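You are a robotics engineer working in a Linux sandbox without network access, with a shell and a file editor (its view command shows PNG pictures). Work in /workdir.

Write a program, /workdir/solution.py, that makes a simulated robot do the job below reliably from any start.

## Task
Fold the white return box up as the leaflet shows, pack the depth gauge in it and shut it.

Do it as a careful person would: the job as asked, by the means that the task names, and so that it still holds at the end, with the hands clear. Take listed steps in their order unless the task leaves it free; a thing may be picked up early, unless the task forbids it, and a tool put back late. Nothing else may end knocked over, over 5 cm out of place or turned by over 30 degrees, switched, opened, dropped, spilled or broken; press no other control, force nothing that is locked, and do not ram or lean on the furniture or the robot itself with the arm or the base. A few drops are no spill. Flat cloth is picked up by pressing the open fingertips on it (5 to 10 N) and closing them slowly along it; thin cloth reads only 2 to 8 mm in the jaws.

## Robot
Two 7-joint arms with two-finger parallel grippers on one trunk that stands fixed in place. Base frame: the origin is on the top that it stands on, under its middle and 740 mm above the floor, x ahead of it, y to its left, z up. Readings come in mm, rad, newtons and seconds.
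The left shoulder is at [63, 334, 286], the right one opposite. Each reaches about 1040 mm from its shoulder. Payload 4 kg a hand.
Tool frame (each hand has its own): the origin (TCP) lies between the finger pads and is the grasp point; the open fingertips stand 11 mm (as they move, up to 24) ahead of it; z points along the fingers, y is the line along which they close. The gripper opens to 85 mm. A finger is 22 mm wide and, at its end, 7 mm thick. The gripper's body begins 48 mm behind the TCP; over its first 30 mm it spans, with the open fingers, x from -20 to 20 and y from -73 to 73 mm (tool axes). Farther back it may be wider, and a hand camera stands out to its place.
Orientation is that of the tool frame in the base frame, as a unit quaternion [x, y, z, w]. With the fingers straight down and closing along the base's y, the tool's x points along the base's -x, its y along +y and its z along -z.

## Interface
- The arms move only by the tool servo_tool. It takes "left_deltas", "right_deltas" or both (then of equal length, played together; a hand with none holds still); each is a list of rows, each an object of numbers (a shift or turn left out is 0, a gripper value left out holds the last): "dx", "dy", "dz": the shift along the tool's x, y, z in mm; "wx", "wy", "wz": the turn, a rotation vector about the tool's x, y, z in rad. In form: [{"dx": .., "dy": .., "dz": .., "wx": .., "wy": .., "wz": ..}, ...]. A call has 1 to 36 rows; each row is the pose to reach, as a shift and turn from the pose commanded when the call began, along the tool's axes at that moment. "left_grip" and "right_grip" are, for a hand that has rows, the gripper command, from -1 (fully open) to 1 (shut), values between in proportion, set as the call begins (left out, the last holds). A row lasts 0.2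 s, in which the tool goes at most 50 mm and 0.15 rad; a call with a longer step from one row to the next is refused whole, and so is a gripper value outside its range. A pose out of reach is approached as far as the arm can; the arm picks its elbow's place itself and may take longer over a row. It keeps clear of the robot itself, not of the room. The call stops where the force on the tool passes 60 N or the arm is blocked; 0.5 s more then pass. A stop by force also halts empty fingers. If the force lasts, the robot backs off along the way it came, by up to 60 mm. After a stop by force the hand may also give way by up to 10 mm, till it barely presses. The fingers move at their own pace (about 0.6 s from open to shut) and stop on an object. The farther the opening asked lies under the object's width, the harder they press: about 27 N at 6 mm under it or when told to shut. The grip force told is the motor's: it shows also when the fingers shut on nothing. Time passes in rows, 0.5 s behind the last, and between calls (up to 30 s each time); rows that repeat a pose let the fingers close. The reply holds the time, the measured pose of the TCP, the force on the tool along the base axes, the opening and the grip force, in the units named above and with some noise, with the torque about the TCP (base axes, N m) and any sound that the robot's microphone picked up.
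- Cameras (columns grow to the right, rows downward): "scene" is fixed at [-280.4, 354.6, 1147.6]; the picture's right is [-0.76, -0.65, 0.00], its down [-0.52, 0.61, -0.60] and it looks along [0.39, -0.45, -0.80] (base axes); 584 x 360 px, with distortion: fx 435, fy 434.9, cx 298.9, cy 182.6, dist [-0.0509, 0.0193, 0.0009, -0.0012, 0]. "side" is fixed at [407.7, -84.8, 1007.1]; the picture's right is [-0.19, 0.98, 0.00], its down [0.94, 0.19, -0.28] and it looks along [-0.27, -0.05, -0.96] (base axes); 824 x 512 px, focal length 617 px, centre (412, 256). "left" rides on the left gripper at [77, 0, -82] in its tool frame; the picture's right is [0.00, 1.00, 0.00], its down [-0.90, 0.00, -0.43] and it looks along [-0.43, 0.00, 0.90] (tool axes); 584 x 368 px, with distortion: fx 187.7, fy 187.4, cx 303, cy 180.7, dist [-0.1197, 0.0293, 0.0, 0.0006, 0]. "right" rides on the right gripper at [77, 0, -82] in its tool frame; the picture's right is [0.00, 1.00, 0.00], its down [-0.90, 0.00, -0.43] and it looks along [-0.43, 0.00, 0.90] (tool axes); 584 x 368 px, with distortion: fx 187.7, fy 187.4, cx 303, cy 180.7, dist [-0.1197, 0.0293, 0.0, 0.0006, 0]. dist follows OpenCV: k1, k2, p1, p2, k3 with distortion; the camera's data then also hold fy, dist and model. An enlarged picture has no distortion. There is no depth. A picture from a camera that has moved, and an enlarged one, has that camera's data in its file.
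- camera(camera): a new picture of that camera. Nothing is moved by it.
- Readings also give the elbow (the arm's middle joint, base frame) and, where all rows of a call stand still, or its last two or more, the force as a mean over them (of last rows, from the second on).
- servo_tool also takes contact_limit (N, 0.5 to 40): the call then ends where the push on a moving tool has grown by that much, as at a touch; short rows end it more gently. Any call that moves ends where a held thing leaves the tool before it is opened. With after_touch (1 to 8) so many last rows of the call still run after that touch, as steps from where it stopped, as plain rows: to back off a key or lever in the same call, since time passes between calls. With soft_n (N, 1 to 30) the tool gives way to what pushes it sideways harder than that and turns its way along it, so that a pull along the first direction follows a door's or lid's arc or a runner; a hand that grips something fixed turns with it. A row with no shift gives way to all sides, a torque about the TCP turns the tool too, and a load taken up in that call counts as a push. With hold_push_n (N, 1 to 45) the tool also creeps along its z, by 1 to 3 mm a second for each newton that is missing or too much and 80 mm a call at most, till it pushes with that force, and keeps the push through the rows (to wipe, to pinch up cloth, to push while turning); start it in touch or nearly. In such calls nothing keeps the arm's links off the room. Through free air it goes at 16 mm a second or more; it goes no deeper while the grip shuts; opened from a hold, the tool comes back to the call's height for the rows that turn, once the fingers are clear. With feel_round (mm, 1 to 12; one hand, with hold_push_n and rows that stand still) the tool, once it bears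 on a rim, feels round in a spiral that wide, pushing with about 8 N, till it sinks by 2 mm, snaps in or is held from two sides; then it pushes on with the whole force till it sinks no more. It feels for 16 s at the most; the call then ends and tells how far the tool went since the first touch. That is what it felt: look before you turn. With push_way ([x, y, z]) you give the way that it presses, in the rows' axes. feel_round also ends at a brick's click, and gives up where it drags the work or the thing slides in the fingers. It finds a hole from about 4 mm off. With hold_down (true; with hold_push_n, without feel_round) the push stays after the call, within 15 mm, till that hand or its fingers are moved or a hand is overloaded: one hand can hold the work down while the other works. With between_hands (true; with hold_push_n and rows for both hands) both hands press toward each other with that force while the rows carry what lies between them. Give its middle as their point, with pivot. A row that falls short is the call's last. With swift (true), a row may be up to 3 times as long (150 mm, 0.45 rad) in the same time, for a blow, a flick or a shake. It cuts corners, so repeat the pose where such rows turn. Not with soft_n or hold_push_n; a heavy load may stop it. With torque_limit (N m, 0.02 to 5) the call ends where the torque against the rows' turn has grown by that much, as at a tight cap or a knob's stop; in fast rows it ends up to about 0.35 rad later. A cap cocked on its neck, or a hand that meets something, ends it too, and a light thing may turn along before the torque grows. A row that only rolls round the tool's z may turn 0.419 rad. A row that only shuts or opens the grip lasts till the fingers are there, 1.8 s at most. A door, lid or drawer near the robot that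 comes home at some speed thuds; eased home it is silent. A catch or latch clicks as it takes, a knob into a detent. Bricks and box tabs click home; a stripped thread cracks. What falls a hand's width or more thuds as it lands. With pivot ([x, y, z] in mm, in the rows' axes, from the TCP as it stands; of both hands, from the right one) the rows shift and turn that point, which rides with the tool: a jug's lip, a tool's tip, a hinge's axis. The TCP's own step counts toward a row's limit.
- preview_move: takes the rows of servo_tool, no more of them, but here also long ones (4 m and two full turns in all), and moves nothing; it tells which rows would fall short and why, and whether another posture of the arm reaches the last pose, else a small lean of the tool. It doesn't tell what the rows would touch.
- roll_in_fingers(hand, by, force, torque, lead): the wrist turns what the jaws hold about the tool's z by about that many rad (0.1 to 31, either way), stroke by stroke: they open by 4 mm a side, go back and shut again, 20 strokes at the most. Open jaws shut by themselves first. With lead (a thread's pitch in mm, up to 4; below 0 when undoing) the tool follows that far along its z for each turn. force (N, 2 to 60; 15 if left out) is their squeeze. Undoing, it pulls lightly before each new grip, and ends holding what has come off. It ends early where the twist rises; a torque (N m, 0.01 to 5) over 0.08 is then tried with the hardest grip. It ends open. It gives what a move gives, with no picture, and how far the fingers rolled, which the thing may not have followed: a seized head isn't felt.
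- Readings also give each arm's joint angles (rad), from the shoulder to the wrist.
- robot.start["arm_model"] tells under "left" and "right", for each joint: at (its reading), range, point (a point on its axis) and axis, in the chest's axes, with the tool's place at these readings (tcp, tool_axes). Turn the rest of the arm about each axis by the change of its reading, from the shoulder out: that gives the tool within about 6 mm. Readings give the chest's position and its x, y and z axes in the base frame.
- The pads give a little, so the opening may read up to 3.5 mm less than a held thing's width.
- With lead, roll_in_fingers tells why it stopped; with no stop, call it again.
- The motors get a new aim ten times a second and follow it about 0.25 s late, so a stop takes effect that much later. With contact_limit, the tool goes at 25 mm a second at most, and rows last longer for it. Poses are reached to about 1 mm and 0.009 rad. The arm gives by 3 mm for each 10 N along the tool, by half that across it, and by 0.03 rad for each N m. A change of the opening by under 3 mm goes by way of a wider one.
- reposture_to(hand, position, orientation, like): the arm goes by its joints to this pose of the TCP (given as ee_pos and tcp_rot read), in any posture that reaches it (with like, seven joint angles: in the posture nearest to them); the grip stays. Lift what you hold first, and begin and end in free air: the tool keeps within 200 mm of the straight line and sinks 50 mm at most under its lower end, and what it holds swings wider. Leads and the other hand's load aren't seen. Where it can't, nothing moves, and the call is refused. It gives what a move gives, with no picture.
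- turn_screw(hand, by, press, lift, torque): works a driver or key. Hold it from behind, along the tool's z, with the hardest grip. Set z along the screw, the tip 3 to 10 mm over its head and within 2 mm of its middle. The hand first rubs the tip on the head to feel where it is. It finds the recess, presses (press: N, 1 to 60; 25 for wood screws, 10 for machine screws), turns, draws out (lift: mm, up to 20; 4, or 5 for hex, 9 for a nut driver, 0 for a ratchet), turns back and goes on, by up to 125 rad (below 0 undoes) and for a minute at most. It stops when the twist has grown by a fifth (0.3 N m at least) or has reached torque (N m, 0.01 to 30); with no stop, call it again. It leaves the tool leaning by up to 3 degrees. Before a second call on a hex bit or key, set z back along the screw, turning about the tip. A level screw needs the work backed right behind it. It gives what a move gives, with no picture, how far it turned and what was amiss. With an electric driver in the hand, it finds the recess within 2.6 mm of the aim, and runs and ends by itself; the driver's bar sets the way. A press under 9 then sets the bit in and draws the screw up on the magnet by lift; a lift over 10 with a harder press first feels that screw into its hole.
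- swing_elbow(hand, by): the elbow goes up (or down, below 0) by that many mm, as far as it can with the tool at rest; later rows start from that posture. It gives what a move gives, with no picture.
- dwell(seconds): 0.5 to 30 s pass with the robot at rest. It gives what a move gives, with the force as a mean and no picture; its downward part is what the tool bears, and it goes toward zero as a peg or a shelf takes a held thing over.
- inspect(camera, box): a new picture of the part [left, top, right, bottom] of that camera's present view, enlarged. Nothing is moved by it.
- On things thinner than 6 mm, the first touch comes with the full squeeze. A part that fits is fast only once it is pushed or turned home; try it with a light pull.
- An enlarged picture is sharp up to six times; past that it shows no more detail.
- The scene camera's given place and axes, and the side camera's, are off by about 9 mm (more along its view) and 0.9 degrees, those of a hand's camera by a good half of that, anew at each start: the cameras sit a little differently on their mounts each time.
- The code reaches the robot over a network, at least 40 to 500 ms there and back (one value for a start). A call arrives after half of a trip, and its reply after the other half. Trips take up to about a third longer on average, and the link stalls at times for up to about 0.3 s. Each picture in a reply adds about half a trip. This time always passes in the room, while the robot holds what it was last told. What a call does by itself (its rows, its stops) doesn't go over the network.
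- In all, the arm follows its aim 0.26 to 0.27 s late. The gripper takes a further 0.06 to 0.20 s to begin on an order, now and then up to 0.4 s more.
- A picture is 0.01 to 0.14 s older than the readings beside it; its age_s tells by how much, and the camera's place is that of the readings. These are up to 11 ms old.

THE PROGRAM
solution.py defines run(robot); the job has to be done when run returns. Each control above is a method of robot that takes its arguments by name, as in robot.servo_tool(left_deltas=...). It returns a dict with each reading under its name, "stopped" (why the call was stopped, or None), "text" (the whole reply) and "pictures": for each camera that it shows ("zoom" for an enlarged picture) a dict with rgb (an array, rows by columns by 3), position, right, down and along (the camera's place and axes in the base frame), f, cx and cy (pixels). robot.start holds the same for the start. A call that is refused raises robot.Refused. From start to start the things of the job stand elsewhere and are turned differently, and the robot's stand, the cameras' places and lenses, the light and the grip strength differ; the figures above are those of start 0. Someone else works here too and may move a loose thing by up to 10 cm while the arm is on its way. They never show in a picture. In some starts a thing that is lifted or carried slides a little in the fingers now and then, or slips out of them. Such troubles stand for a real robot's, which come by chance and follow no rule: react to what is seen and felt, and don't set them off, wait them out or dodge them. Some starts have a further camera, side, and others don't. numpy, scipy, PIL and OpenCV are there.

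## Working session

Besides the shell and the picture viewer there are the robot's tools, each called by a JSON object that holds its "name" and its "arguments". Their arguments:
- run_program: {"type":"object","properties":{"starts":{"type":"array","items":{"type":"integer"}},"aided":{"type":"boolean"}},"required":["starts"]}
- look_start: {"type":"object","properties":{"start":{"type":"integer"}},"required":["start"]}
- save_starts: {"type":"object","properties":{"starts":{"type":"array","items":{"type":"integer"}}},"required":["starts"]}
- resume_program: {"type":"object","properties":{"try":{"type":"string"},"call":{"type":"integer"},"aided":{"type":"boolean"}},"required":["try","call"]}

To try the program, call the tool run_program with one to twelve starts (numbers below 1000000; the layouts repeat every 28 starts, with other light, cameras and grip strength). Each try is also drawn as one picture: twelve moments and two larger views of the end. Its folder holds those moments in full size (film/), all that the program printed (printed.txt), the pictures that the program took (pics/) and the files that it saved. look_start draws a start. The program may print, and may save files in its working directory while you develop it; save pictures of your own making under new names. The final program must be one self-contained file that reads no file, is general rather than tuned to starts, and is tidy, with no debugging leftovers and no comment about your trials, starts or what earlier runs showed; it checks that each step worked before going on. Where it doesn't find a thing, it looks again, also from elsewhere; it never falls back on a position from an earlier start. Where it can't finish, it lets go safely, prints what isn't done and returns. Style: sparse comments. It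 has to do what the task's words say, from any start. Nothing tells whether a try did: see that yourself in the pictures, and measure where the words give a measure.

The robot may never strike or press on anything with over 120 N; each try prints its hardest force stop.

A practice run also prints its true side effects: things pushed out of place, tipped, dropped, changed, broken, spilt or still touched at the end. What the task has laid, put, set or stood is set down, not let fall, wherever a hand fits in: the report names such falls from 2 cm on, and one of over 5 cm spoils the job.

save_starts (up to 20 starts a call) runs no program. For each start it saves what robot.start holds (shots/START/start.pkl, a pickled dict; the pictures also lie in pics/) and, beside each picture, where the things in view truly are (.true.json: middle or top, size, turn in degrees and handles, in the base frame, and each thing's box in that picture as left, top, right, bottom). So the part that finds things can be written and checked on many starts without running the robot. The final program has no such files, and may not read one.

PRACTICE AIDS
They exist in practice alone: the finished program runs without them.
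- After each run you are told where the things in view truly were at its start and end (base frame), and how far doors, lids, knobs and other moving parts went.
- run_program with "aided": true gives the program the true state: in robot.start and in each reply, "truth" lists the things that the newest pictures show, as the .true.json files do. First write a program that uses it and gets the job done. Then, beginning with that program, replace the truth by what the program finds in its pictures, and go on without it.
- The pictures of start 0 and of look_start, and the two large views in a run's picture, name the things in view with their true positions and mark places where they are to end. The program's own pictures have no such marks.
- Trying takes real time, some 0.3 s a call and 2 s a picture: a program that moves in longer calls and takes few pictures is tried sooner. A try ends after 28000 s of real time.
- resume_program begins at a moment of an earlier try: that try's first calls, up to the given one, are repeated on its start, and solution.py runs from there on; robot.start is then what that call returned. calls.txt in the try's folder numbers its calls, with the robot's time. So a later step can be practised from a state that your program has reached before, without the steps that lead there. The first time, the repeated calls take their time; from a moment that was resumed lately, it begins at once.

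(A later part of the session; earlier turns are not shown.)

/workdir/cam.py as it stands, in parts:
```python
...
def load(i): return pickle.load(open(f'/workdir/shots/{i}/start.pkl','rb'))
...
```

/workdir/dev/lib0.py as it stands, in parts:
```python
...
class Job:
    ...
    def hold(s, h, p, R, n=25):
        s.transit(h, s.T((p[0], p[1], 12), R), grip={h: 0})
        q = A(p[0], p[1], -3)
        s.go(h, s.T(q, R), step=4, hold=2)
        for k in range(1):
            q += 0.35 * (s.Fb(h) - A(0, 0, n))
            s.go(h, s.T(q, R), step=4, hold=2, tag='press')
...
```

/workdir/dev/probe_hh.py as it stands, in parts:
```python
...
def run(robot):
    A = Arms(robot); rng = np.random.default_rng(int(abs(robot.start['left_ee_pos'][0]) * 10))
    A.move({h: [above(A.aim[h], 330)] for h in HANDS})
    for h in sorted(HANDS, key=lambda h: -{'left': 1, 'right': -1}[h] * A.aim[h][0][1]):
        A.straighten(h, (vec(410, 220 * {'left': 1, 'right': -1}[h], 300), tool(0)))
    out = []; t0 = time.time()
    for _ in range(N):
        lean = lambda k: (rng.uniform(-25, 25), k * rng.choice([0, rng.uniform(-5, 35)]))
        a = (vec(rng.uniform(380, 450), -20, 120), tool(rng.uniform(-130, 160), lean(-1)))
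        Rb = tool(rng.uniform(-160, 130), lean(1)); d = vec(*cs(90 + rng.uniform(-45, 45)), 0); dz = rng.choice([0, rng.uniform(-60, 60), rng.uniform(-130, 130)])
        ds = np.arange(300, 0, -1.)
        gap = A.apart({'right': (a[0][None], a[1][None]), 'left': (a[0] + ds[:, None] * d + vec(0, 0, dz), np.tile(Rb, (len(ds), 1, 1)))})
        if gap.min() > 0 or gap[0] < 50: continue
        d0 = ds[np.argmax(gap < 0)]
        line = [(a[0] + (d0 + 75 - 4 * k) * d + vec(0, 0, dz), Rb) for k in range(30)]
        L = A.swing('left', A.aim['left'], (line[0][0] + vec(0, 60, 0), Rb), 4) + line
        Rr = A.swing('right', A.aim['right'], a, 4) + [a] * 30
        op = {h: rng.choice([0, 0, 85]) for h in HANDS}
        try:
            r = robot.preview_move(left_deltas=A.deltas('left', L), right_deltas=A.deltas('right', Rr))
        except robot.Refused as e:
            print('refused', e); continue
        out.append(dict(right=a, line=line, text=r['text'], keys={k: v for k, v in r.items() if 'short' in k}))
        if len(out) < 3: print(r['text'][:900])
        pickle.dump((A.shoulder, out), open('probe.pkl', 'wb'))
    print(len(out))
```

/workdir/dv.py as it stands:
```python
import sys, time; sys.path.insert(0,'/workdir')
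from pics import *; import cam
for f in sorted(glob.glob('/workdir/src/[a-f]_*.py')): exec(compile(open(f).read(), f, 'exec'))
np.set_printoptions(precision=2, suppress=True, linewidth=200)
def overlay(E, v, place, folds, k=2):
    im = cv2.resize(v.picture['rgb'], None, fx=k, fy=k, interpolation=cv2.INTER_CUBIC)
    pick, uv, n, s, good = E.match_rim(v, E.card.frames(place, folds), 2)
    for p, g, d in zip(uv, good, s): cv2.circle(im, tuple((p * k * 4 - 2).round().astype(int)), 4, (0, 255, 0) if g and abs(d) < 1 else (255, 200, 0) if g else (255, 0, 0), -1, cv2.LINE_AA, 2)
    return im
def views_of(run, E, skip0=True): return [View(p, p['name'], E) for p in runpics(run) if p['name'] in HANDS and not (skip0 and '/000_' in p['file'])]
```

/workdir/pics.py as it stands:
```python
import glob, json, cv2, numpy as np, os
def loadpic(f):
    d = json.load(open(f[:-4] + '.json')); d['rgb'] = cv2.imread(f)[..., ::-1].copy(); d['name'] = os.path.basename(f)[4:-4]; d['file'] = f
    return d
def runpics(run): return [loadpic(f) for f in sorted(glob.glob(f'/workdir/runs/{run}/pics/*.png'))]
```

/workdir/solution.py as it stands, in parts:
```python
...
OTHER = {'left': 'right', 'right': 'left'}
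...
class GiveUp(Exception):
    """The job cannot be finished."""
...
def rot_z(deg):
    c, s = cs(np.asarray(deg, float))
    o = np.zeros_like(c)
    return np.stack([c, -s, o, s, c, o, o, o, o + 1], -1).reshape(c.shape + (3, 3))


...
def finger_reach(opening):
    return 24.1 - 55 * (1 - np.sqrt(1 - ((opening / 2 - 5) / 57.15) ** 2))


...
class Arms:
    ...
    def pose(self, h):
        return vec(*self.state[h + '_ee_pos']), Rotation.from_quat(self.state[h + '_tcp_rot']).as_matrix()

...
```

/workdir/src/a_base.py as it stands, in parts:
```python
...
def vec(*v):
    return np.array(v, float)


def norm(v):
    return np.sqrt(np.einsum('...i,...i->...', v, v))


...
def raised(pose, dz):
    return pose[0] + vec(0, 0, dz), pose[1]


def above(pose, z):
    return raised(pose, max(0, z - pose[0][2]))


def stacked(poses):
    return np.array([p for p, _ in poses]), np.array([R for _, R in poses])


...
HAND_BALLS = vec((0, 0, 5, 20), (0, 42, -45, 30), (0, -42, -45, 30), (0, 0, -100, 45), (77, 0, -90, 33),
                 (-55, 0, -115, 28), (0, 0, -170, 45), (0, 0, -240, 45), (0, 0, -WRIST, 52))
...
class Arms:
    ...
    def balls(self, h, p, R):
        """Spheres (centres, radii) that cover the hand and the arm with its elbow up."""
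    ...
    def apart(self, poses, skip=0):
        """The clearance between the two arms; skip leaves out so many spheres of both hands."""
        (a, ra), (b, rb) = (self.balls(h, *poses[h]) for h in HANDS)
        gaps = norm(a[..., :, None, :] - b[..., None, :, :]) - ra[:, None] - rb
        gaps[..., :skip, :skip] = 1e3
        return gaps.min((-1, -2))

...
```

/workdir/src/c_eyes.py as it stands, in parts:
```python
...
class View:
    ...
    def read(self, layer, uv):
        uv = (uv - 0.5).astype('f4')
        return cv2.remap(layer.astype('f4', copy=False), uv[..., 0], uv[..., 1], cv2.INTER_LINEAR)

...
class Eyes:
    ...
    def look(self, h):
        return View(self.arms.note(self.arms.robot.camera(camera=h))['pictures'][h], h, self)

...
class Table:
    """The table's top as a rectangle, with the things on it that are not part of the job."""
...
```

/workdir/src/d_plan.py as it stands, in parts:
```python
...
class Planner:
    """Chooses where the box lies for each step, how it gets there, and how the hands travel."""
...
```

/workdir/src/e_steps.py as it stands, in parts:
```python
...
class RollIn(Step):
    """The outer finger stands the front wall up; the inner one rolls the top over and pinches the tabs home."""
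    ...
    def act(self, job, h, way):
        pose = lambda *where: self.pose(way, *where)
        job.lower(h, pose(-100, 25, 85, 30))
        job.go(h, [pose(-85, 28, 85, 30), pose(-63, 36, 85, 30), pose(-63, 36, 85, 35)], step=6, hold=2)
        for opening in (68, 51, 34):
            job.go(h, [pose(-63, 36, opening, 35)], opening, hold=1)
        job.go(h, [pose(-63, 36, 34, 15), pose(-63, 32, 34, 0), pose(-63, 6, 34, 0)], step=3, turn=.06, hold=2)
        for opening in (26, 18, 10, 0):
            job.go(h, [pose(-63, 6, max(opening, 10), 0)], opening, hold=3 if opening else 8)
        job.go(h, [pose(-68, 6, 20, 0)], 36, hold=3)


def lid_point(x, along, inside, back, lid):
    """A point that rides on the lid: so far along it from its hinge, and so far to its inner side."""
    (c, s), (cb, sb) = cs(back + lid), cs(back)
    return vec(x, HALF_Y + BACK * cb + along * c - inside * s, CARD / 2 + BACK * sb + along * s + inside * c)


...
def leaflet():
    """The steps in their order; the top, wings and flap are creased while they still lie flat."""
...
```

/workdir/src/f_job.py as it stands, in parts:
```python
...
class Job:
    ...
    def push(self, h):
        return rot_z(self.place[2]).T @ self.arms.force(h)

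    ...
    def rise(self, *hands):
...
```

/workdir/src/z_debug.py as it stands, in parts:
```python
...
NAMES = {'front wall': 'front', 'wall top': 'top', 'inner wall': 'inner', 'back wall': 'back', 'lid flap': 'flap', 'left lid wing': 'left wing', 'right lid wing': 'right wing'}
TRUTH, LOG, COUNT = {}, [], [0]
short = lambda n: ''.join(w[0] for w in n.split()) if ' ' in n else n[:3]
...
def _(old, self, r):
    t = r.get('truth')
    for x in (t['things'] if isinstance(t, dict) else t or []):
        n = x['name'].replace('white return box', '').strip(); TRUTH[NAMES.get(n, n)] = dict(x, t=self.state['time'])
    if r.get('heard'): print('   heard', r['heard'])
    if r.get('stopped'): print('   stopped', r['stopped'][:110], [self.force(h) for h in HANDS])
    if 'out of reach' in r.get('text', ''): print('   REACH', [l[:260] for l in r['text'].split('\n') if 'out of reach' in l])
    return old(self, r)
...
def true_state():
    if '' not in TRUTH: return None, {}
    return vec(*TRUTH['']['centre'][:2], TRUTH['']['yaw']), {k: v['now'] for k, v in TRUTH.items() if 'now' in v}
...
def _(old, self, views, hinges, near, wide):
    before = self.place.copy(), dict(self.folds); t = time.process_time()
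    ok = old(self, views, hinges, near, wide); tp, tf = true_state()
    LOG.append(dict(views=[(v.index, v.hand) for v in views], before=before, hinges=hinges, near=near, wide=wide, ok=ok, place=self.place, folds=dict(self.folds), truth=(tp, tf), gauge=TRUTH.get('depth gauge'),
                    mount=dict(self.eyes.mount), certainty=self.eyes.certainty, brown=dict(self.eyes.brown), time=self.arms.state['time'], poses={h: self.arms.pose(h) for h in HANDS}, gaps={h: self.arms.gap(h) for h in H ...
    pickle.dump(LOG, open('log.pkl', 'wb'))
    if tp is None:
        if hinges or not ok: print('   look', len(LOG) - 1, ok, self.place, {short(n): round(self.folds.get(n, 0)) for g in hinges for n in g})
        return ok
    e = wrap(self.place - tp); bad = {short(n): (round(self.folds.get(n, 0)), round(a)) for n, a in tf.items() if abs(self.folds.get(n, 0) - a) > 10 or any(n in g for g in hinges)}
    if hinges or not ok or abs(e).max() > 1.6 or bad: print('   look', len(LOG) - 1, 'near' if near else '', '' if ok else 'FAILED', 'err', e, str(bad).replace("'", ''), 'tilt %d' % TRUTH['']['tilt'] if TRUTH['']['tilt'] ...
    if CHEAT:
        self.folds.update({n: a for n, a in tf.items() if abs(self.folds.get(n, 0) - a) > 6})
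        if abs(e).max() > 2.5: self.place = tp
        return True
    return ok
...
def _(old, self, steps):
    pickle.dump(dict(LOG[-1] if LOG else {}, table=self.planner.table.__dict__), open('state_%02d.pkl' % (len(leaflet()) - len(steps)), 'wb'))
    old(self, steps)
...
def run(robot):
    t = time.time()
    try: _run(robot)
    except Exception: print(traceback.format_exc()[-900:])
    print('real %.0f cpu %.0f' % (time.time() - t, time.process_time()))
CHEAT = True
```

{"name": "run_program", "arguments": {"starts": [2]}}

```text
start 2: the program ran to its end; ended at 22 s after 15 calls; force stops 0; side effects: none; picture: runs/053_start2/film.png
truly, at the start (base frame, mm): white return box middle [101.0, -92.0, 2.0], turned 57.0 degrees; depth gauge middle [252.0, 84.0, 10.0], turned -45.0 degrees; white return box inside top [100.0, -91.0, 3.0], turned 57.0 degrees; white return box right front ear middle [225.0, -53.0, 2.0], turned to -0.0 degrees (shut 90.0, open 0.0)
truly, at the end (base frame, mm): white return box middle [101.0, -92.0, 2.0], turned 57.0 degrees; depth gauge middle [252.0, 84.0, 10.0], turned -45.0 degrees; white return box inside top [100.0, -91.0, 3.0], turned 57.0 degrees; white return box inner wall middle [207.0, -162.0, 2.0], turned to 0.0 degrees (shut 90.0, open 0.0); white return box wall top middle [188.0, -150.0, 2.0], turned to -0.0 degrees (shut 90.0, open 0.0); white return box right front ear middle [225.0, -53.0, 2.0], turned to -0.0 degrees (shut 90.0, open 0.0); white return box front wall middle [169.0, -137.0, 2.0], turned to -0.0 degrees (shut 90.0, open 0.0); white return box left front ear middle [115.0, -222.0, 2.0], turned to -0.0 degrees (shut 90.0, open 0.0); white return box right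 side middle [157.0, -8.0, 2.0], turned to 0.0 degrees (shut 90.0, open 0.0)
truly, parts that move: white return box right front ear turns from 90 (shut) to 0 (open) degrees: -0 at the start, -0 to -0 on the way, -0 at the end; white return box inner wall turns from 90 (shut) to 0 (open) degrees: 0 at the start, 0 to 0 on the way, 0 at the end; white return box wall top turns from 90 (shut) to 0 (open) degrees: -0 at the start, -0 to -0 on the way, -0 at the end; white return box front wall turns from 90 (shut) to 0 (open) degrees: -0 at the start, -0 to -0 on the way, -0 at the end; white return box left front ear turns from 90 (shut) to 0 (open) degrees: -0 at the start, -0 to -0 on the way, -0 at the end; white return box right side turns from 90 (shut) to 0 (open) degrees: 0 at the start, 0 to 0 on the way, 0 at the end
every row is in reach
left hand would fall short: row 34 (row 34: the arm would meet the other arm; short by 4.0 mm and 0.0 rad; another posture of the arm reaches the last pose)
12
```

```bash
cd /workdir && sed -i 's/(d0 + 75 - 4 \* k)/(d0 + 30 - 4.5 * k)/; s/if len(out) < 3: print/if len(out) < 1: print/' dev/probe_hh.py && (cat src/a_base.py dev/probe_hh.py; echo "N = 110") > solution.py; python3 -c "import solution"
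```

```text
(no output)
```

{"name": "run_program", "arguments": {"starts": [2,20,24], "aided": true}}

```text
start 2: the program ran to its end; ended at 57 s after 113 calls; force stops 0; side effects: none; picture: runs/054_start2/film.png
truly, at the start (base frame, mm): white return box middle [101.0, -92.0, 2.0], turned 57.0 degrees; depth gauge middle [252.0, 84.0, 10.0], turned -45.0 degrees; white return box inside top [100.0, -91.0, 3.0], turned 57.0 degrees; white return box right front ear middle [225.0, -53.0, 2.0], turned to -0.0 degrees (shut 90.0, open 0.0)
truly, at the end (base frame, mm): white return box middle [101.0, -92.0, 2.0], turned 57.0 degrees; depth gauge middle [252.0, 84.0, 10.0], turned -45.0 degrees; white return box inside top [100.0, -91.0, 3.0], turned 57.0 degrees; white return box inner wall middle [207.0, -162.0, 2.0], turned to 0.0 degrees (shut 90.0, open 0.0); white return box wall top middle [188.0, -150.0, 2.0], turned to -0.0 degrees (shut 90.0, open 0.0); white return box right front ear middle [225.0, -53.0, 2.0], turned to -0.0 degrees (shut 90.0, open 0.0); white return box front wall middle [169.0, -137.0, 2.0], turned to -0.0 degrees (shut 90.0, open 0.0); white return box left front ear middle [115.0, -222.0, 2.0], turned to -0.0 degrees (shut 90.0, open 0.0); white return box right side middle [157.0, -8.0, 2.0], turned to 0.0 degrees (shut 90.0, open 0.0)
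truly, parts that move: white return box right front ear turns from 90 (shut) to 0 (open) degrees: -0 at the start, -0 to -0 on the way, -0 at the end; white return box inner wall turns from 90 (shut) to 0 (open) degrees: 0 at the start, 0 to 0 on the way, 0 at the end; white return box wall top turns from 90 (shut) to 0 (open) degrees: -0 at the start, -0 to -0 on the way, -0 at the end; white return box front wall turns from 90 (shut) to 0 (open) degrees: -0 at the start, -0 to -0 on the way, -0 at the end; white return box left front ear turns from 90 (shut) to 0 (open) degrees: -0 at the start, -0 to -0 on the way, -0 at the end; white return box right side turns from 90 (shut) to 0 (open) degrees: 0 at the start, 0 to 0 on the way, 0 at the end
110

start 20: the program ran to its end; ended at 54 s after 113 calls; force stops 0; side effects: none; picture: runs/054_start20/film.png
truly, at the start (base frame, mm): white return box middle [494.0, 324.0, 2.0], turned 138.0 degrees; depth gauge middle [735.0, 380.0, 10.0], turned 127.0 degrees; white return box inside top [492.0, 323.0, 3.0], turned 138.0 degrees; leaflet middle [299.0, 518.0, 133.0], turned 27.0 degrees; white return box right front ear middle [474.0, 453.0, 2.0], turned to -0.0 degrees (shut 90.0, open 0.0); white return box lid flap middle [340.0, 154.0, 2.0], turned to 0.0 degrees (shut 90.0, open 0.0); white return box left lid wing middle [455.0, 144.0, 2.0], turned to 0.0 degrees (shut 90.0, open 0.0); white return box right side middle [418.0, 392.0, 2.0], turned to 0.0 degrees (shut 90.0, open 0.0); white return box lid middle [388.0, 207.0, 2.0], turned to -0.0 degrees (shut 90.0, open 0.0); white return box wall top middle [563.0, 401.0, 2.0], turned to -0.0 degrees (shut 90.0, open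 0.0); white return box right back ear middle [365.0, 332.0, 2.0], turned to 0.0 degrees (shut 90.0, open 0.0); white return box front wall middle [548.0, 384.0, 2.0], turned to -0.0 degrees (shut 90.0, open 0.0); white return box inner wall middle [578.0, 418.0, 2.0], turned to 0.0 degrees (shut 90.0, open 0.0); white return box left back ear middle [515.0, 197.0, 2.0], turned to 0.0 degrees (shut 90.0, open 0.0); white return box back wall middle [439.0, 264.0, 2.0], turned to -0.0 degrees (shut 90.0, open 0.0); white return box right lid wing middle [319.0, 266.0, 2.0], turned to 0.0 degrees (shut 90.0, open 0.0)
truly, at the end (base frame, mm): white return box middle [494.0, 324.0, 2.0], turned 138.0 degrees; depth gauge middle [735.0, 380.0, 10.0], turned 127.0 degrees; white return box inside top [492.0, 323.0, 3.0], turned 138.0 degrees; white return box lid middle [388.0, 207.0, 2.0], turned to -0.0 degrees (shut 90.0, open 0.0); white return box back wall middle [439.0, 264.0, 2.0], turned to -0.0 degrees (shut 90.0, open 0.0); white return box left lid wing middle [455.0, 144.0, 2.0], turned to 0.0 degrees (shut 90.0, open 0.0); white return box lid flap middle [340.0, 154.0, 2.0], turned to 0.0 degrees (shut 90.0, open 0.0); white return box right lid wing middle [319.0, 266.0, 2.0], turned to 0.0 degrees (shut 90.0, open 0.0); white return box left back ear middle [515.0, 197.0, 2.0], turned to 0.0 degrees (shut 90.0, open 0.0); white return box right back ear middle [365.0, 332.0, 2.0], turned to 0.0 degrees (shut 90.0, open 0.0); white return box left side middle [569.0, 256.0, 2.0], turned to 0.0 degrees (shut 90.0, open 0.0); white return box right side middle [418.0, 392.0, 2.0], turned to 0.0 degrees (shut 90.0, open 0.0); white return box front wall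 middle [548.0, 384.0, 2.0], turned to -0.0 degrees (shut 90.0, open 0.0); leaflet middle [299.0, 518.0, 133.0], turned 27.0 degrees; white return box left front ear middle [624.0, 318.0, 2.0], turned to -0.0 degrees (shut 90.0, open 0.0); white return box wall top middle [563.0, 401.0, 2.0], turned to -0.0 degrees (shut 90.0, open 0.0)
truly, parts that move: white return box right front ear turns from 90 (shut) to 0 (open) degrees: -0 at the start, -0 to -0 on the way, -0 at the end; white return box lid flap turns from 90 (shut) to 0 (open) degrees: 0 at the start, 0 to 0 on the way, 0 at the end; white return box left lid wing turns from 90 (shut) to 0 (open) degrees: 0 at the start, 0 to 0 on the way, 0 at the end; white return box right side turns from 90 (shut) to 0 (open) degrees: 0 at the start, 0 to 0 on the way, 0 at the end; white return box lid turns from 90 (shut) to 0 (open) degrees: -0 at the start, -0 to -0 on the way, -0 at the end; white return box wall top turns from 90 (shut) to 0 (open) degrees: -0 at the start, -0 to -0 on the way, -0 at the end; white return box right back ear turns from 90 (shut) to 0 (open) degrees: 0 at the start, 0 to 0 on the way, 0 at the end; white return box front wall turns from 90 (shut) to 0 (open) degrees: -0 at the start, -0 to -0 on the way, -0 at the end
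110

start 24: the program ran to its end; ended at 31 s after 113 calls; force stops 0; side effects: none; picture: runs/054_start24/film.png
truly, at the start (base frame, mm): white return box middle [196.0, -158.0, 2.0], turned 33.0 degrees; depth gauge middle [259.0, 37.0, 10.0], turned -77.0 degrees; white return box inside top [195.0, -156.0, 3.0], turned 33.0 degrees; white return box right front ear middle [325.0, -172.0, 2.0], turned to -0.0 degrees (shut 90.0, open 0.0); white return box right side middle [281.0, -103.0, 2.0], turned to 0.0 degrees (shut 90.0, open 0.0); white return box right back ear middle [236.0, -35.0, 2.0], turned to 0.0 degrees (shut 90.0, open 0.0)
truly, at the end (base frame, mm): white return box middle [196.0, -158.0, 2.0], turned 33.0 degrees; depth gauge middle [259.0, 37.0, 10.0], turned -77.0 degrees; white return box inside top [195.0, -156.0, 3.0], turned 33.0 degrees; white return box right front ear middle [325.0, -172.0, 2.0], turned to -0.0 degrees (shut 90.0, open 0.0); white return box inner wall middle [265.0, -264.0, 2.0], turned to -0.0 degrees (shut 90.0, open 0.0); white return box wall top middle [252.0, -245.0, 2.0], turned to -0.0 degrees (shut 90.0, open 0.0); white return box front wall middle [240.0, -226.0, 2.0], turned to -0.0 degrees (shut 90.0, open 0.0); white return box right side middle [281.0, -103.0, 2.0], turned to 0.0 degrees (shut 90.0, open 0.0); white return box right back ear middle [236.0, -35.0, 2.0], turned to 0.0 degrees (shut 90.0, open 0.0); white return box left front ear middle [156.0, -282.0, 2.0], turned to -0.0 degrees (shut 90.0, open 0.0); white return box back wall middle [151.0, -90.0, 2.0], turned to -0.0 degrees (shut 90.0, open 0.0); white return box right lid wing middle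 [185.0, 26.0, 2.0], turned to 0.0 degrees (shut 90.0, open 0.0); white return box left side middle [111.0, -213.0, 2.0], turned to 0.0 degrees (shut 90.0, open 0.0)
truly, parts that move: white return box right front ear turns from 90 (shut) to 0 (open) degrees: -0 at the start, -0 to -0 on the way, -0 at the end; white return box right side turns from 90 (shut) to 0 (open) degrees: 0 at the start, 0 to 0 on the way, 0 at the end; white return box right back ear turns from 90 (shut) to 0 (open) degrees: 0 at the start, 0 to 0 on the way, 0 at the end; white return box inner wall turns from 90 (shut) to 0 (open) degrees: -0 at the start, -0 to -0 on the way, -0 at the end; white return box wall top turns from 90 (shut) to 0 (open) degrees: -0 at the start, -0 to -0 on the way, -0 at the end; white return box front wall turns from 90 (shut) to 0 (open) degrees: -0 at the start, -0 to -0 on the way, -0 at the end; white return box left front ear turns from 90 (shut) to 0 (open) degrees: -0 at the start, -0 to -0 on the way, -0 at the end; white return box back wall turns from 90 (shut) to 0 (open) degrees: -0 at the start, -0 to -0 on the way, -0 at the end
110
```

```bash
cd /workdir && cat > fit_hh.py <<'E'
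exec(open('/workdir/dv.py').read())
import pickle, re, collections
from scipy.optimize import least_squares
D=[]; kinds=collections.Counter()
for s in (2,20,24):
    S,out=pickle.load(open(f'runs/054_start{s}/probe.pkl','rb'))
    for o in out:
        m=re.findall(r'row (\d+): ([^;]*); short by ([\d.]+) mm and ([\d.]+)',o['text'])
        kinds[tuple(x[1] for x in m)]+=1
        if not m: D.append((o['right'],o['line'][-1],'free',S)); continue
        k=min(int(x[0]) for x in m)-5
        if all('other arm' in x[1] for x in m) and k>0: D.append((o['right'],o['line'][k-1],'edge',S))
print(kinds, len(D))
A=Arms.__new__(Arms); A.shoulder=S
Pr=stacked([d[0] for d in D]); Pl=stacked([d[1] for d in D]); edge=np.array([d[2]=='edge' for d in D])
g=A.apart({'left':Pl,'right':Pr}); print(np.percentile(g[edge],[0,5,25,50,75,95,100]), np.percentile(g[~edge],[0,50,100]) if (~edge).any() else '')
(a,ra),(b,rb)=A.balls('left',*Pl),A.balls('right',*Pr)
G=norm(a[:,:,None]-b[:,None])-ra[:,None]-rb
pair=[tuple(sorted(np.unravel_index(x.argmin(),x.shape))) for x in G]
for p,c in collections.Counter([p for p,e in zip(pair,edge) if e]).most_common(25):
    v=g[[q==p and e for q,e in zip(pair,edge)]]; print(tuple(map(int,p)),c,v.mean().round(),v.std().round())
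pickle.dump((Pl,Pr,edge,S),open('hh.pkl','wb'))
E
python3 fit_hh.py
```

```text
Counter({('the arm would meet the other arm',): 175, (): 151, ('joint 4 at its end (1 is at the shoulder)',): 4}) 326
[-66.14 -55.8  -47.37 -35.36 -23.51  -9.55   4.67] [-71.9  -43.79 -16.79]
(3, 5) 31 -43.0 11.0
(3, 4) 17 -38.0 12.0
(4, 6) 13 -29.0 12.0
(3, 3) 12 -48.0 9.0
(1, 3) 10 -45.0 14.0
(4, 5) 9 -39.0 10.0
(4, 7) 8 -21.0 3.0
(2, 4) 8 -33.0 9.0
(5, 6) 8 -35.0 21.0
(1, 4) 7 -40.0 7.0
(2, 6) 7 -23.0 11.0
(2, 3) 6 -32.0 16.0
(1, 6) 6 -20.0 7.0
(0, 4) 5 -24.0 10.0
(0, 3) 4 -36.0 11.0
(1, 5) 4 -13.0 13.0
(1, 2) 4 -33.0 12.0
(8, 8) 3 -13.0 4.0
(2, 5) 3 -22.0 16.0
(4, 4) 2 -47.0 9.0
(1, 1) 2 -40.0 6.0
(5, 5) 2 -26.0 0.0
(0, 2) 1 -31.0 0.0
(0, 5) 1 -13.0 0.0
(5, 7) 1 -19.0 0.0
```

```bash
cd /workdir && cat > fit_hh2.py <<'E'
exec(open('/workdir/dv.py').read())
import pickle
from scipy.optimize import least_squares
Pl,Pr,edge,S=pickle.load(open('hh.pkl','rb'))
def build(x):
    B=[(0,x[0],x[1],x[2]),(0,-x[0],x[1],x[2]),(0,x[3],x[4],x[5]),(0,-x[3],x[4],x[5]),(0,0,x[6],x[7]),(x[8],x[11],x[9],x[10]),(x[8],-x[11],x[9],x[10]),(x[12],0,x[13],x[14])]
    B+=[(0,0,z,r) for z,r in zip((-150,-190,-230,-270,-309.5),x[15:20])]
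    return vec(*B)
def gap(x):
    B=build(x); a=Pl[0][:,None]+B[:,:3]@np.swapaxes(Pl[1],1,2); b=Pr[0][:,None]+B[:,:3]@np.swapaxes(Pr[1],1,2)
    return (norm(a[:,:,None]-b[:,None])-B[:,3,None]-B[:,3]).min((1,2))
x0=vec(48,-5,14,45,-50,22,-100,38,72,-92,18,10,-30,-130,20,42,42,42,42,46)
def res(x):
    g=gap(x); return np.r_[np.where(edge,g-2,np.minimum(g,0)),(x-x0)*.15]
r=least_squares(res,x0,loss='soft_l1',f_scale=3)
print(build(r.x).round()); g=gap(r.x); print(np.percentile(g[edge],[0,5,25,50,75,95,100]), np.percentile(g[~edge],[0,5,50]))
E
python3 fit_hh2.py
```

```text
[[   0.   60.  -65.   11.]
 [   0.  -60.  -65.   11.]
 [   0.  112.  -45.  -11.]
 [   0. -112.  -45.  -11.]
 [   0.    0. -101. -107.]
 [  84.   16.  -99.    7.]
 [  84.  -16.  -99.    7.]
 [ -42.    0. -125.    8.]
 [   0.    0. -150.   12.]
 [   0.    0. -190.   36.]
 [   0.    0. -230.   39.]
 [   0.    0. -270.   42.]
 [   0.    0. -310.   45.]]
[-23.9   -7.25  -0.56   2.59   7.08  17.17  25.83] [-16.35  -4.39  11.99]
```

```bash
cd /workdir && cat >> fit_hh2.py <<'E'
lo=vec(30,-30,5,30,-70,10,-120,25,50,-110,8,0,-60,-150,5,25,25,25,25,35); hi=vec(60,15,25,60,-30,35,-75,48,95,-70,35,40,-10,-90,35,50,50,50,50,55)
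rng=np.random.default_rng(0); best=None
for k in range(25):
    s=np.clip(x0+rng.normal(0,5,len(x0))*(k>0),lo+.1,hi-.1)
    r=least_squares(res,s,loss='soft_l1',f_scale=3,bounds=(lo,hi))
    if best is None or r.cost<best.cost: best=r
r=best;print(r.cost);print(build(r.x).round()); g=gap(r.x); print(np.percentile(g[edge],[0,5,25,50,75,95,100]), np.percentile(g[~edge],[0,5,50]))
E
OMP_NUM_THREADS=1 python3 fit_hh2.py | tail -16
```

```text
[-23.9   -7.25  -0.56   2.59   7.08  17.17  25.83] [-16.35  -4.39  11.99]
3194.2174530192196
[[   0.   35.    1.    5.]
 [   0.  -35.    1.    5.]
 [   0.   58.  -30.   10.]
 [   0.  -58.  -30.   10.]
 [   0.    0. -120.   25.]
 [  81.    3.  -91.    8.]
 [  81.   -3.  -91.    8.]
 [ -20.    0. -141.   14.]
 [   0.    0. -150.   25.]
 [   0.    0. -190.   37.]
 [   0.    0. -230.   40.]
 [   0.    0. -270.   37.]
 [   0.    0. -310.   45.]]
[-26.   -10.5   -1.67   2.31   7.22  19.97  36.68] [-29.11 -14.54   3.84]
```

```bash
cd /workdir && cat > t6.py <<'E'
exec(open('/workdir/dv.py').read())
def hh(a,b):
    A=a[0]+HAND_BALLS[:,:3]@a[1].T; B=b[0]+HAND_BALLS[:,:3]@b[1].T
    G=norm(A[:,None]-B)-HAND_BALLS[:,3,None]-HAND_BALLS[:,3]; return round(G.min()), tuple(map(int,np.unravel_index(G.argmin(),G.shape)))
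if __name__=='__main__':
  for st in leaflet():
    print(st.name)
    for h,s in st.choices[:len(st.choices)//2]:
        if s.hold: print('   ',s.way if not isinstance(s.way,tuple) else s.way[0],[hh(a,b) for a,b in zip(s.work,s.hold+s.hold[-1:]*9)], 'rise', min(hh(raised(s.work[-1],z),s.hold[-1]) for z in range(0,200,10)), 'hover', hh(above(s.work[0],HOVER),s.hold[0]), hh(above(s.work[0],HOVER),above(s.hold[0],HOVER)))
E
python3 t6.py | cut -c1-200
```

```text
left side
    None [(68, (5, 5)), (-8, (5, 5))] rise (-8, (5, 5)) hover (139, (0, 5)) (68, (5, 5))
    None [(72, (5, 5)), (5, (5, 5))] rise (5, (5, 5)) hover (143, (0, 5)) (72, (5, 5))
    None [(72, (5, 5)), (5, (5, 5))] rise (5, (5, 5)) hover (143, (0, 5)) (72, (5, 5))
right side
    None [(68, (5, 5)), (-8, (5, 5))] rise (-8, (5, 5)) hover (139, (0, 5)) (68, (5, 5))
    None [(72, (5, 5)), (5, (5, 5))] rise (5, (5, 5)) hover (143, (0, 5)) (72, (5, 5))
    None [(72, (5, 5)), (5, (5, 5))] rise (5, (5, 5)) hover (143, (0, 5)) (72, (5, 5))
right ears
    None [(66, (5, 5)), (66, (5, 5)), (53, (5, 5)), (53, (5, 5)), (13, (5, 5)), (13, (5, 5))] rise (13, (5, 5)) hover (132, (0, 5)) (67, (5, 5))
    None [(48, (5, 5)), (90, (5, 5)), (22, (5, 5)), (71, (5, 1)), (-18, (5, 5)), (41, (5, 1))] rise (41, (5, 1)) hover (122, (0, 5)) (48, (5, 5))
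    None [(90, (5, 5)), (48, (5, 5)), (71, (5, 2)), (22, (5, 5)), (41, (5, 2)), (-18, (5, 5))] rise (-18, (5, 5)) hover (144, (2, 5)) (90, (5, 5))
left ears
    None [(66, (5, 5)), (66, (5, 5)), (53, (5, 5)), (53, (5, 5)), (13, (5, 5)), (13, (5, 5))] rise (13, (5, 5)) hover (132, (0, 5)) (67, (5, 5))
    None [(90, (5, 5)), (48, (5, 5)), (71, (5, 1)), (22, (5, 5)), (41, (5, 1)), (-18, (5, 5))] rise (-18, (5, 5)) hover (144, (1, 5)) (90, (5, 5))
    None [(48, (5, 5)), (90, (5, 5)), (22, (5, 5)), (71, (5, 2)), (-18, (5, 5)), (41, (5, 2))] rise (41, (5, 2)) hover (122, (0, 5)) (48, (5, 5))
crease of the top
    None [(77, (5, 5)), (-6, (5, 5))] rise (-6, (5, 5)) hover (148, (0, 5)) (77, (5, 5))
    None [(81, (5, 5)), (7, (5, 5))] rise (7, (5, 5)) hover (152, (0, 5)) (81, (5, 5))
    None [(81, (5, 5)), (7, (5, 5))] rise (7, (5, 5)) hover (152, (0, 5)) (81, (5, 5))
front wall
    None [(50, (5, 5)), (-9, (5, 5))] rise (-9, (5, 5)) hover (122, (0, 5)) (49, (5, 5))
    None [(55, (5, 5)), (6, (5, 5))] rise (6, (5, 5)) hover (127, (0, 5)) (55, (5, 5))
    None [(55, (5, 5)), (6, (5, 5))] rise (6, (5, 5)) hover (127, (0, 5)) (55, (5, 5))
inner wall
    0 [(29, (2, 5)), (11, (2, 5)), (13, (3, 5))] rise (-17, (2, 5)) hover (60, (0, 5)) (45, (2, 5))
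    0 [(34, (2, 5)), (19, (2, 5)), (19, (3, 5))] rise (-3, (2, 5)) hover (69, (0, 5)) (48, (2, 5))
    0 [(34, (2, 5)), (19, (2, 5)), (19, (3, 5))] rise (-3, (2, 5)) hover (69, (0, 5)) (48, (2, 5))
    180 [(29, (1, 5)), (11, (1, 5)), (13, (3, 5))] rise (-17, (1, 5)) hover (60, (0, 5)) (45, (1, 5))
    180 [(34, (1, 5)), (19, (1, 5)), (19, (3, 5))] rise (-3, (1, 5)) hover (69, (0, 5)) (48, (1, 5))
    180 [(34, (1, 5)), (19, (1, 5)), (19, (3, 5))] rise (-3, (1, 5)) hover (69, (0, 5)) (48, (1, 5))
crease of the left wing
    None [(39, (5, 5)), (-9, (5, 5))] rise (-9, (5, 5)) hover (113, (0, 5)) (39, (5, 5))
    None [(45, (5, 5)), (5, (5, 5))] rise (5, (5, 5)) hover (118, (0, 5)) (45, (5, 5))
    None [(45, (5, 5)), (5, (5, 5))] rise (5, (5, 5)) hover (118, (0, 5)) (45, (5, 5))
crease of the right wing
    None [(39, (5, 5)), (-9, (5, 5))] rise (-9, (5, 5)) hover (113, (0, 5)) (39, (5, 5))
    None [(45, (5, 5)), (5, (5, 5))] rise (5, (5, 5)) hover (118, (0, 5)) (45, (5, 5))
    None [(45, (5, 5)), (5, (5, 5))] rise (5, (5, 5)) hover (118, (0, 5)) (45, (5, 5))
crease of the flap
    None [(20, (5, 5)), (-34, (5, 5))] rise (-34, (5, 5)) hover (94, (0, 5)) (19, (5, 5))
    None [(27, (5, 5)), (-11, (5, 5))] rise (-11, (5, 5)) hover (100, (0, 5)) (27, (5, 5))
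    None [(27, (5, 5)), (-11, (5, 5))] rise (-11, (5, 5)) hover (100, (0, 5)) (27, (5, 5))
lid off the table
    -1 [(155, (5, 5)), (28, (1, 5))] rise (28, (1, 5)) hover (149, (0, 5)) (155, (5, 5))
    -1 [(160, (0, 0)), (49, (1, 5))] rise (49, (1, 5)) hover (168, (0, 5)) (160, (0, 0))
    -1 [(142, (5, 5)), (-1, (5, 5))] rise (-1, (5, 5)) hover (138, (0, 5)) (142, (5, 5))
    1 [(155, (5, 5)), (28, (2, 5))] rise (28, (2, 5)) hover (149, (0, 5)) (155, (5, 5))
    1 [(142, (5, 5)), (-1, (5, 5))] rise (-1, (5, 5)) hover (138, (0, 5)) (142, (5, 5))
    1 [(160, (0, 0)), (49, (2, 5))] rise (49, (2, 5)) hover (168, (0, 5)) (160, (0, 0))
back wall
    None [(211, (5, 5)), (143, (5, 5)), (35, (5, 5))] rise (35, (5, 5)) hover (247, (5, 5)) (212, (5, 5))
    None [(212, (5, 5)), (149, (5, 5)), (50, (5, 5))] rise (50, (5, 5)) hover (251, (5, 5)) (212, (5, 5))
    None [(212, (5, 5)), (149, (5, 5)), (50, (5, 5))] rise (50, (5, 5)) hover (251, (5, 5)) (212, (5, 5))
depth gauge
lid shut
    -1 [(115, (1, 2)), (55, (1, 5)), (45, (1, 5)), (-5, (5, 5)), (27, (5, 5))] rise (18, (5, 5)) hover (150, (1, 5)) (103, (1, 2))
    -1 [(115, (1, 2)), (55, (1, 5)), (45, (1, 5)), (16, (5, 1)), (23, (5, 1))] rise (23, (5, 1)) hover (150, (1, 5)) (103, (1, 2))
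    -1 [(115, (1, 2)), (55, (1, 5)), (45, (1, 5)), (-32, (5, 5)), (10, (5, 5))] rise (2, (5, 5)) hover (150, (1, 5)) (103, (1, 2))
    1 [(115, (2, 1)), (55, (2, 5)), (45, (2, 5)), (-5, (5, 5)), (27, (5, 5))] rise (18, (5, 5)) hover (150, (2, 5)) (103, (2, 1))
    1 [(115, (2, 1)), (55, (2, 5)), (45, (2, 5)), (-32, (5, 5)), (10, (5, 5))] rise (2, (5, 5)) hover (150, (2, 5)) (103, (2, 1))
    1 [(115, (2, 1)), (55, (2, 5)), (45, (2, 5)), (16, (5, 2)), (23, (5, 2))] rise (23, (5, 2)) hover (150, (2, 5)) (103, (2, 1))
```

```bash
cd /workdir && cat > mkres.py <<'E'
"""python3 mkres.py RUN STEP [extra.py] [CHEAT]: solution.py that goes on from the start of that step; prints the call to resume from."""
import sys, pickle, zlib, base64, glob, os, numpy as np
sys.path.insert(0, '/workdir'); import cam
run, k = sys.argv[1], int(sys.argv[2]); extra = sys.argv[3] if len(sys.argv) > 3 and sys.argv[3] != '-' else None
st = pickle.load(open(f'runs/{run}/state_{k:02d}.pkl', 'rb'))
n = int(run.split('start')[1].split('_')[0]) % 28
if 'start' not in st: s0 = cam.load(n); st['start'] = {key: s0[key] for key in ('arm_model', 'chest position')}
calls = [l.split() for l in open(f'runs/{run}/calls.txt') if l[0].isdigit()]
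call = st.get('call') or int([c for c in calls if c[-1] == 'camera'][st['views'][-1][0] - 1][0])
if 'gauge_place' not in st: g = st['gauge']; st['gauge_place'] = np.array([*g['centre'][:2], g['yaw']])
st['table'] = {a: b.astype('f2') if getattr(b, 'size', 0) > 1000 else b for a, b in st['table'].items()}
def plain(x):
    if isinstance(x, np.ndarray): return ('nd', x.tolist())
    if isinstance(x, dict): return {a: plain(b) for a, b in x.items()}
    if isinstance(x, np.generic): return x.item()
    return x
keep = {a: plain(st[a]) for a in ('start', 'table', 'place', 'folds', 'mount', 'certainty', 'brown', 'gauge_place', 'gaps')}
src = ''.join(open(f).read() for f in sorted(glob.glob('src/[a-f]_*.py')) + ['src/z_debug.py'])
src += f'''
CHEAT = {sys.argv[4] if len(sys.argv) > 4 else False}
import zlib, base64
def _un(x):
    if isinstance(x, tuple) and x[0] == 'nd': return np.array(x[1])
    return {{a: _un(b) for a, b in x.items()}} if isinstance(x, dict) else x
ST = _un(pickle.loads(zlib.decompress(base64.b64decode({base64.b64encode(zlib.compress(pickle.dumps(keep)))!r}))))
FIRST, LAST, CALL0 = {k}, 14, {call}
def _survey(self):
    e = self.eyes; e.mount, e.certainty, e.brown = ST['mount'], ST['certainty'], ST['brown']
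    t = Table.__new__(Table); t.__dict__.update(ST['table']); self.planner = Planner(self.arms, self.card, t)
    self.place, self.folds, self.gauge, self.calibrated, self.packed = ST['place'], ST['folds'], ST['gauge_place'], True, FIRST > 12
    self.arms.opening = {{h: 0 if g < 3 else g for h, g in ST['gaps'].items()}}
    self.look()
Job.survey = _survey
_do = Job.do
def _do2(self, steps):
    if FIRST <= 14 - len(steps) < LAST: _do(self, steps)
Job.do = _do2
_run2 = run
def run(robot):
    robot.start.update({{a: b for a, b in ST['start'].items() if a not in robot.start}})
    _run2(robot)
'''
if extra: src += open(extra).read()
open('solution.py', 'w').write(src); print('resume', run, 'call', call)
E
cat >> src/z_debug.py <<'E'
E
python3 - <<'E'
import re
p='/workdir/src/z_debug.py'; s=open(p).read()
s=s.replace("TRUTH, LOG, COUNT = {}, [], [0]","TRUTH, LOG, COUNT, MOVES, CALL0 = {}, [], [0], [], 0")
s=s.replace("    if r.get('heard')","    MOVES.append(dict({k: v for k, v in r.items() if k not in ('pictures', 'truth', 'text')}, by=[f.name for f in traceback.extract_stack()[:-1] if f.name not in ('_', '<lambda>', 'move', 'go')][-4:]))\n    if r.get('heard')",1)
s=s.replace("pickle.dump(LOG, open('log.pkl', 'wb'))","pickle.dump(LOG, open('log.pkl', 'wb')); pickle.dump(MOVES, open('moves.pkl', 'wb'))")
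s=s.replace("table=self.planner.table.__dict__)","table=self.planner.table.__dict__, gauge_place=self.gauge, call=CALL0 + len(MOVES), place=self.place, folds=self.folds, start={k: self.robot.start[k] for k in ('arm_model', 'chest position')})")
s=s.replace("    print('real %.0f","    pickle.dump(MOVES, open('moves.pkl', 'wb'))\n    print('real %.0f")
open(p,'w').write(s)
E
cat > dev/x_roll.py <<'E'
LAST = 7
def trace(job, h, names, tag=''):
    v = job.eyes.look(h); tp, tf = true_state(); p, R = job.arms.pose(h); B = rot_z(tp[2]).T; o = job.arms.gap(h)
    tips = [(B @ (p + R @ vec(0, s * o / 2, finger_reach(o)) - vec(*tp[:2], 0))) for s in (-1, 1)]
    print('  ', v.index, tag, sorted([t[1:].round(1).tolist() for t in tips]), 'F', job.push(h), 'g%.0f' % job.arms.state[h + '_finger_force'], [round(tf.get(n, -99)) for n in names])
_act = RollIn.act
def act(self, job, h, way):
    go = job.go
    def go2(*a, **k):
        go(*a, **k); trace(job, h, ('front', 'top', 'inner', 'left front ear', 'right front ear', 'left side', 'right side'))
    job.go = go2
    try: _act(self, job, h, way)
    finally: del job.go
    job.rise(h, OTHER[h]); job.look()
    raise GiveUp('end')
RollIn.act = act
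E
python3 mkres.py 051_start20 6 dev/x_roll.py; python3 -c "import solution"; head -3 runs/051_start20/calls.txt
```

```text
resume 051_start20 call 175
1 1.0 s servo_tool
2 2.1 s servo_tool
3 9.3 s reposture_to
```

{"name": "resume_program", "arguments": {"try": "051_start20", "call": 175, "aided": true}}

```text
start 20: the program ran to its end; ended at 592 s after 55 calls; force stops 0; side effects: none; picture: runs/055_start20/film.png
truly, at the start (base frame, mm): white return box middle [494.0, 324.0, 2.0], turned 138.0 degrees; depth gauge middle [735.0, 380.0, 10.0], turned 127.0 degrees; white return box inside top [492.0, 323.0, 3.0], turned 138.0 degrees; leaflet middle [299.0, 518.0, 133.0], turned 27.0 degrees; white return box right front ear middle [474.0, 453.0, 2.0], turned to -0.0 degrees (shut 90.0, open 0.0); white return box lid flap middle [340.0, 154.0, 2.0], turned to 0.0 degrees (shut 90.0, open 0.0); white return box left lid wing middle [455.0, 144.0, 2.0], turned to 0.0 degrees (shut 90.0, open 0.0); white return box right side middle [418.0, 392.0, 2.0], turned to 0.0 degrees (shut 90.0, open 0.0); white return box lid middle [388.0, 207.0, 2.0], turned to -0.0 degrees (shut 90.0, open 0.0); white return box wall top middle [563.0, 401.0, 2.0], turned to -0.0 degrees (shut 90.0, open 0.0); white return box right back ear middle [365.0, 332.0, 2.0], turned to 0.0 degrees (shut 90.0, open 0.0); white return box front wall middle [548.0, 384.0, 2.0], turned to -0.0 degrees (shut 90.0, open 0.0); white return box inner wall middle [578.0, 418.0, 2.0], turned to 0.0 degrees (shut 90.0, open 0.0); white return box left back ear middle [515.0, 197.0, 2.0], turned to 0.0 degrees (shut 90.0, open 0.0); white return box back wall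 middle [439.0, 264.0, 2.0], turned to -0.0 degrees (shut 90.0, open 0.0); white return box right lid wing middle [319.0, 266.0, 2.0], turned to 0.0 degrees (shut 90.0, open 0.0)
truly, at the end (base frame, mm): white return box middle [403.0, 171.0, 2.0], turned 107.0 degrees; depth gauge middle [735.0, 380.0, 10.0], turned 127.0 degrees; white return box inside top [401.0, 170.0, 3.0], turned 107.0 degrees; leaflet middle [299.0, 518.0, 133.0], turned 27.0 degrees; white return box wall top middle [459.0, 188.0, 41.0], turned to 82.3 degrees (shut 90.0, open 0.0); white return box right side middle [378.0, 249.0, 21.0], turned to 88.3 degrees (shut 90.0, open 0.0); white return box inner wall middle [455.0, 187.0, 22.0], turned to 96.6 degrees (shut 90.0, open 0.0); white return box front wall middle [462.0, 189.0, 21.0], turned to 89.2 degrees (shut 90.0, open 0.0); white return box right front ear middle [441.0, 243.0, 22.0], turned to 89.5 degrees (shut 90.0, open 0.0); white return box left front ear middle [475.0, 133.0, 22.0], turned to 89.5 degrees (shut 90.0, open 0.0); white return box left side middle [427.0, 92.0, 21.0], turned to 88.3 degrees (shut 90.0, open 0.0); white return box right back ear middle [326.0, 210.0, 22.0], turned to 80.9 degrees (shut 90.0, open 0.0); white return box left back ear middle [360.0, 95.0, 22.0], turned to 76.9 degrees (shut 90.0, open 0.0); white return box back wall middle [325.0, 147.0, 2.0], turned to 0.1 degrees (shut 90.0, open 0.0); white return box lid middle [252.0, 125.0, 2.0], turned to -0.1 degrees (shut 90.0, open 0.0); white return box right lid wing middle [223.0, 211.0, 2.0], turned to 0.1 degrees (shut 90.0, open 0.0)
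truly, parts that move: white return box right front ear turns from 90 (shut) to 0 (open) degrees: -0 at the start, -26.2 to 146.4 on the way, 89.5 at the end; white return box lid flap turns from 90 (shut) to 0 (open) degrees: 0 at the start, 0 to 0 on the way, 0 at the end; white return box left lid wing turns from 90 (shut) to 0 (open) degrees: 0 at the start, 0 to 0.3 on the way, 0.2 at the end; white return box right side turns from 90 (shut) to 0 (open) degrees: 0 at the start, 0 to 145.7 on the way, 88.3 at the end; white return box lid turns from 90 (shut) to 0 (open) degrees: -0 at the start, -0.3 to 0.1 on the way, -0.1 at the end; white return box wall top turns from 90 (shut) to 0 (open) degrees: -0 at the start, -0 to 136.8 on the way, 82.3 at the end; white return box right back ear turns from 90 (shut) to 0 (open) degrees: 0 at the start, -26.2 to 148.8 on the way, 80.9 at the end; white return box front wall turns from 90 (shut) to 0 (open) degrees: -0 at the start, -0.1 to 89.8 on the way, 89.2 at the end
INNER WALL t=471 at [402. 170. 107.] l0 room 30
   look 1   err [-1.1  1.8  0.1] {} 
   7  [[-99.8, 52.9], [-26.1, 95.7]] F [-0.3 -0.6  1.2] g0 [44, 63, 3, 83, 80, 77, 76]
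   8  [[-100.1, 23.6], [-26.4, 66.4]] F [-0.  -0.   0.1] g0 [44, 63, 3, 83, 80, 77, 76]
   9  [[-63.9, 36.7], [6.2, 85.2]] F [-0.  -3.9 -0.2] g1 [87, 60, 3, 100, 102, 77, 75]
   10  [[-64.1, 36.3], [-7.5, 76.0]] F [-0.1 -3.2 -0.7] g1 [88, 59, 3, 100, 102, 77, 76]
   11  [[-63.3, 36.8], [-20.8, 66.5]] F [-1.2 -2.6 -0.5] g1 [88, 58, 3, 100, 101, 78, 76]
   12  [[-63.9, 37.2], [-35.7, 56.9]] F [-0.1 -1.9  0.8] g0 [88, 62, 3, 99, 101, 79, 78]
   13  [[-64.1, 7.4], [-26.6, 7.4]] F [-0.9  0.4  0.9] g8 [89, 98, 33, 90, 90, 91, 91]
   14  [[-64.1, 6.5], [-28.3, 6.5]] F [-0.5  3.1  0.1] g23 [87, 94, 41, 89, 89, 90, 90]
   15  [[-63.8, 7.5], [-43.1, 7.4]] F [ 0.2  1.3 -1.1] g7 [88, 84, 79, 89, 89, 89, 89]
   16  [[-62.7, 6.9], [-45.2, 6.9]] F [-1.   2.2  0.3] g20 [88, 78, 90, 89, 89, 89, 89]
   17  [[-63.2, 6.2], [-54.2, 6.0]] F [-1.   0.8 -0.5] g26 [90, 72, 108, 90, 90, 88, 88]
   heard click, click
   18  [[-74.7, 8.2], [-38.6, 8.3]] F [-0.1  0.1 -0.1] g0 [89, 82, 97, 90, 90, 88, 88]
   look 3  FAILED err [-1.6  0.2  0.1] {inn: (4, 97), top: (62, 82), fro: (46, 89), ls: (76, 88), rs: (76, 88)} 
   look 4  FAILED err [-1.6  0.2  0.1] {inn: (4, 97), top: (62, 82), fro: (46, 89), ls: (76, 88), rs: (76, 88)} 
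   look 5  FAILED err [-1.6  0.2  0.1] {inn: (4, 97), top: (62, 82), fro: (46, 89), ls: (76, 88), rs: (76, 88)} 
   look 6  FAILED err [-1.6  0.2  0.1] {inn: (4, 97), top: (62, 82), fro: (46, 89), ls: (76, 88), rs: (76, 88)} 
Stopped: the box was lost from sight. Not done: inner wall, crease of the left wing, crease of the right wing, crease of the flap, lid off the table, back wall, depth gauge, lid shut.
real 250 cpu 22
```

```bash
cd /workdir && python3 - <<'E'
p='/workdir/src/e_steps.py'; s=open(p).read()
old=s[s.index("        job.go(h, [pose(-63, 36, 34, 15)"):s.index("def lid_point")]
new='''        job.go(h, [pose(-63, 36, 34, 15), pose(-63, 32, 34, 0), pose(-63, 25, 34, 0)], step=3, turn=.06, hold=2)
        for opening, z in ((28, 18), (21, 12), (14, 9)):
            job.go(h, [pose(-63, z, opening, 0)], opening, step=3, hold=2)
        job.go(h, [pose(-63, 7, 10, 0)], 0, hold=8)
        job.go(h, [pose(-68, 7, 20, 0)], 36, hold=3)


'''
open(p,'w').write(s.replace(old,new))
E
sed -i 's/job.rise(h, OTHER\[h\]); job.look()/job.rise(h, OTHER[h]); job.eyes.look(h); print(true_state())/' dev/x_roll.py; python3 mkres.py 051_start20 6 dev/x_roll.py
```

```text
resume 051_start20 call 175
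```

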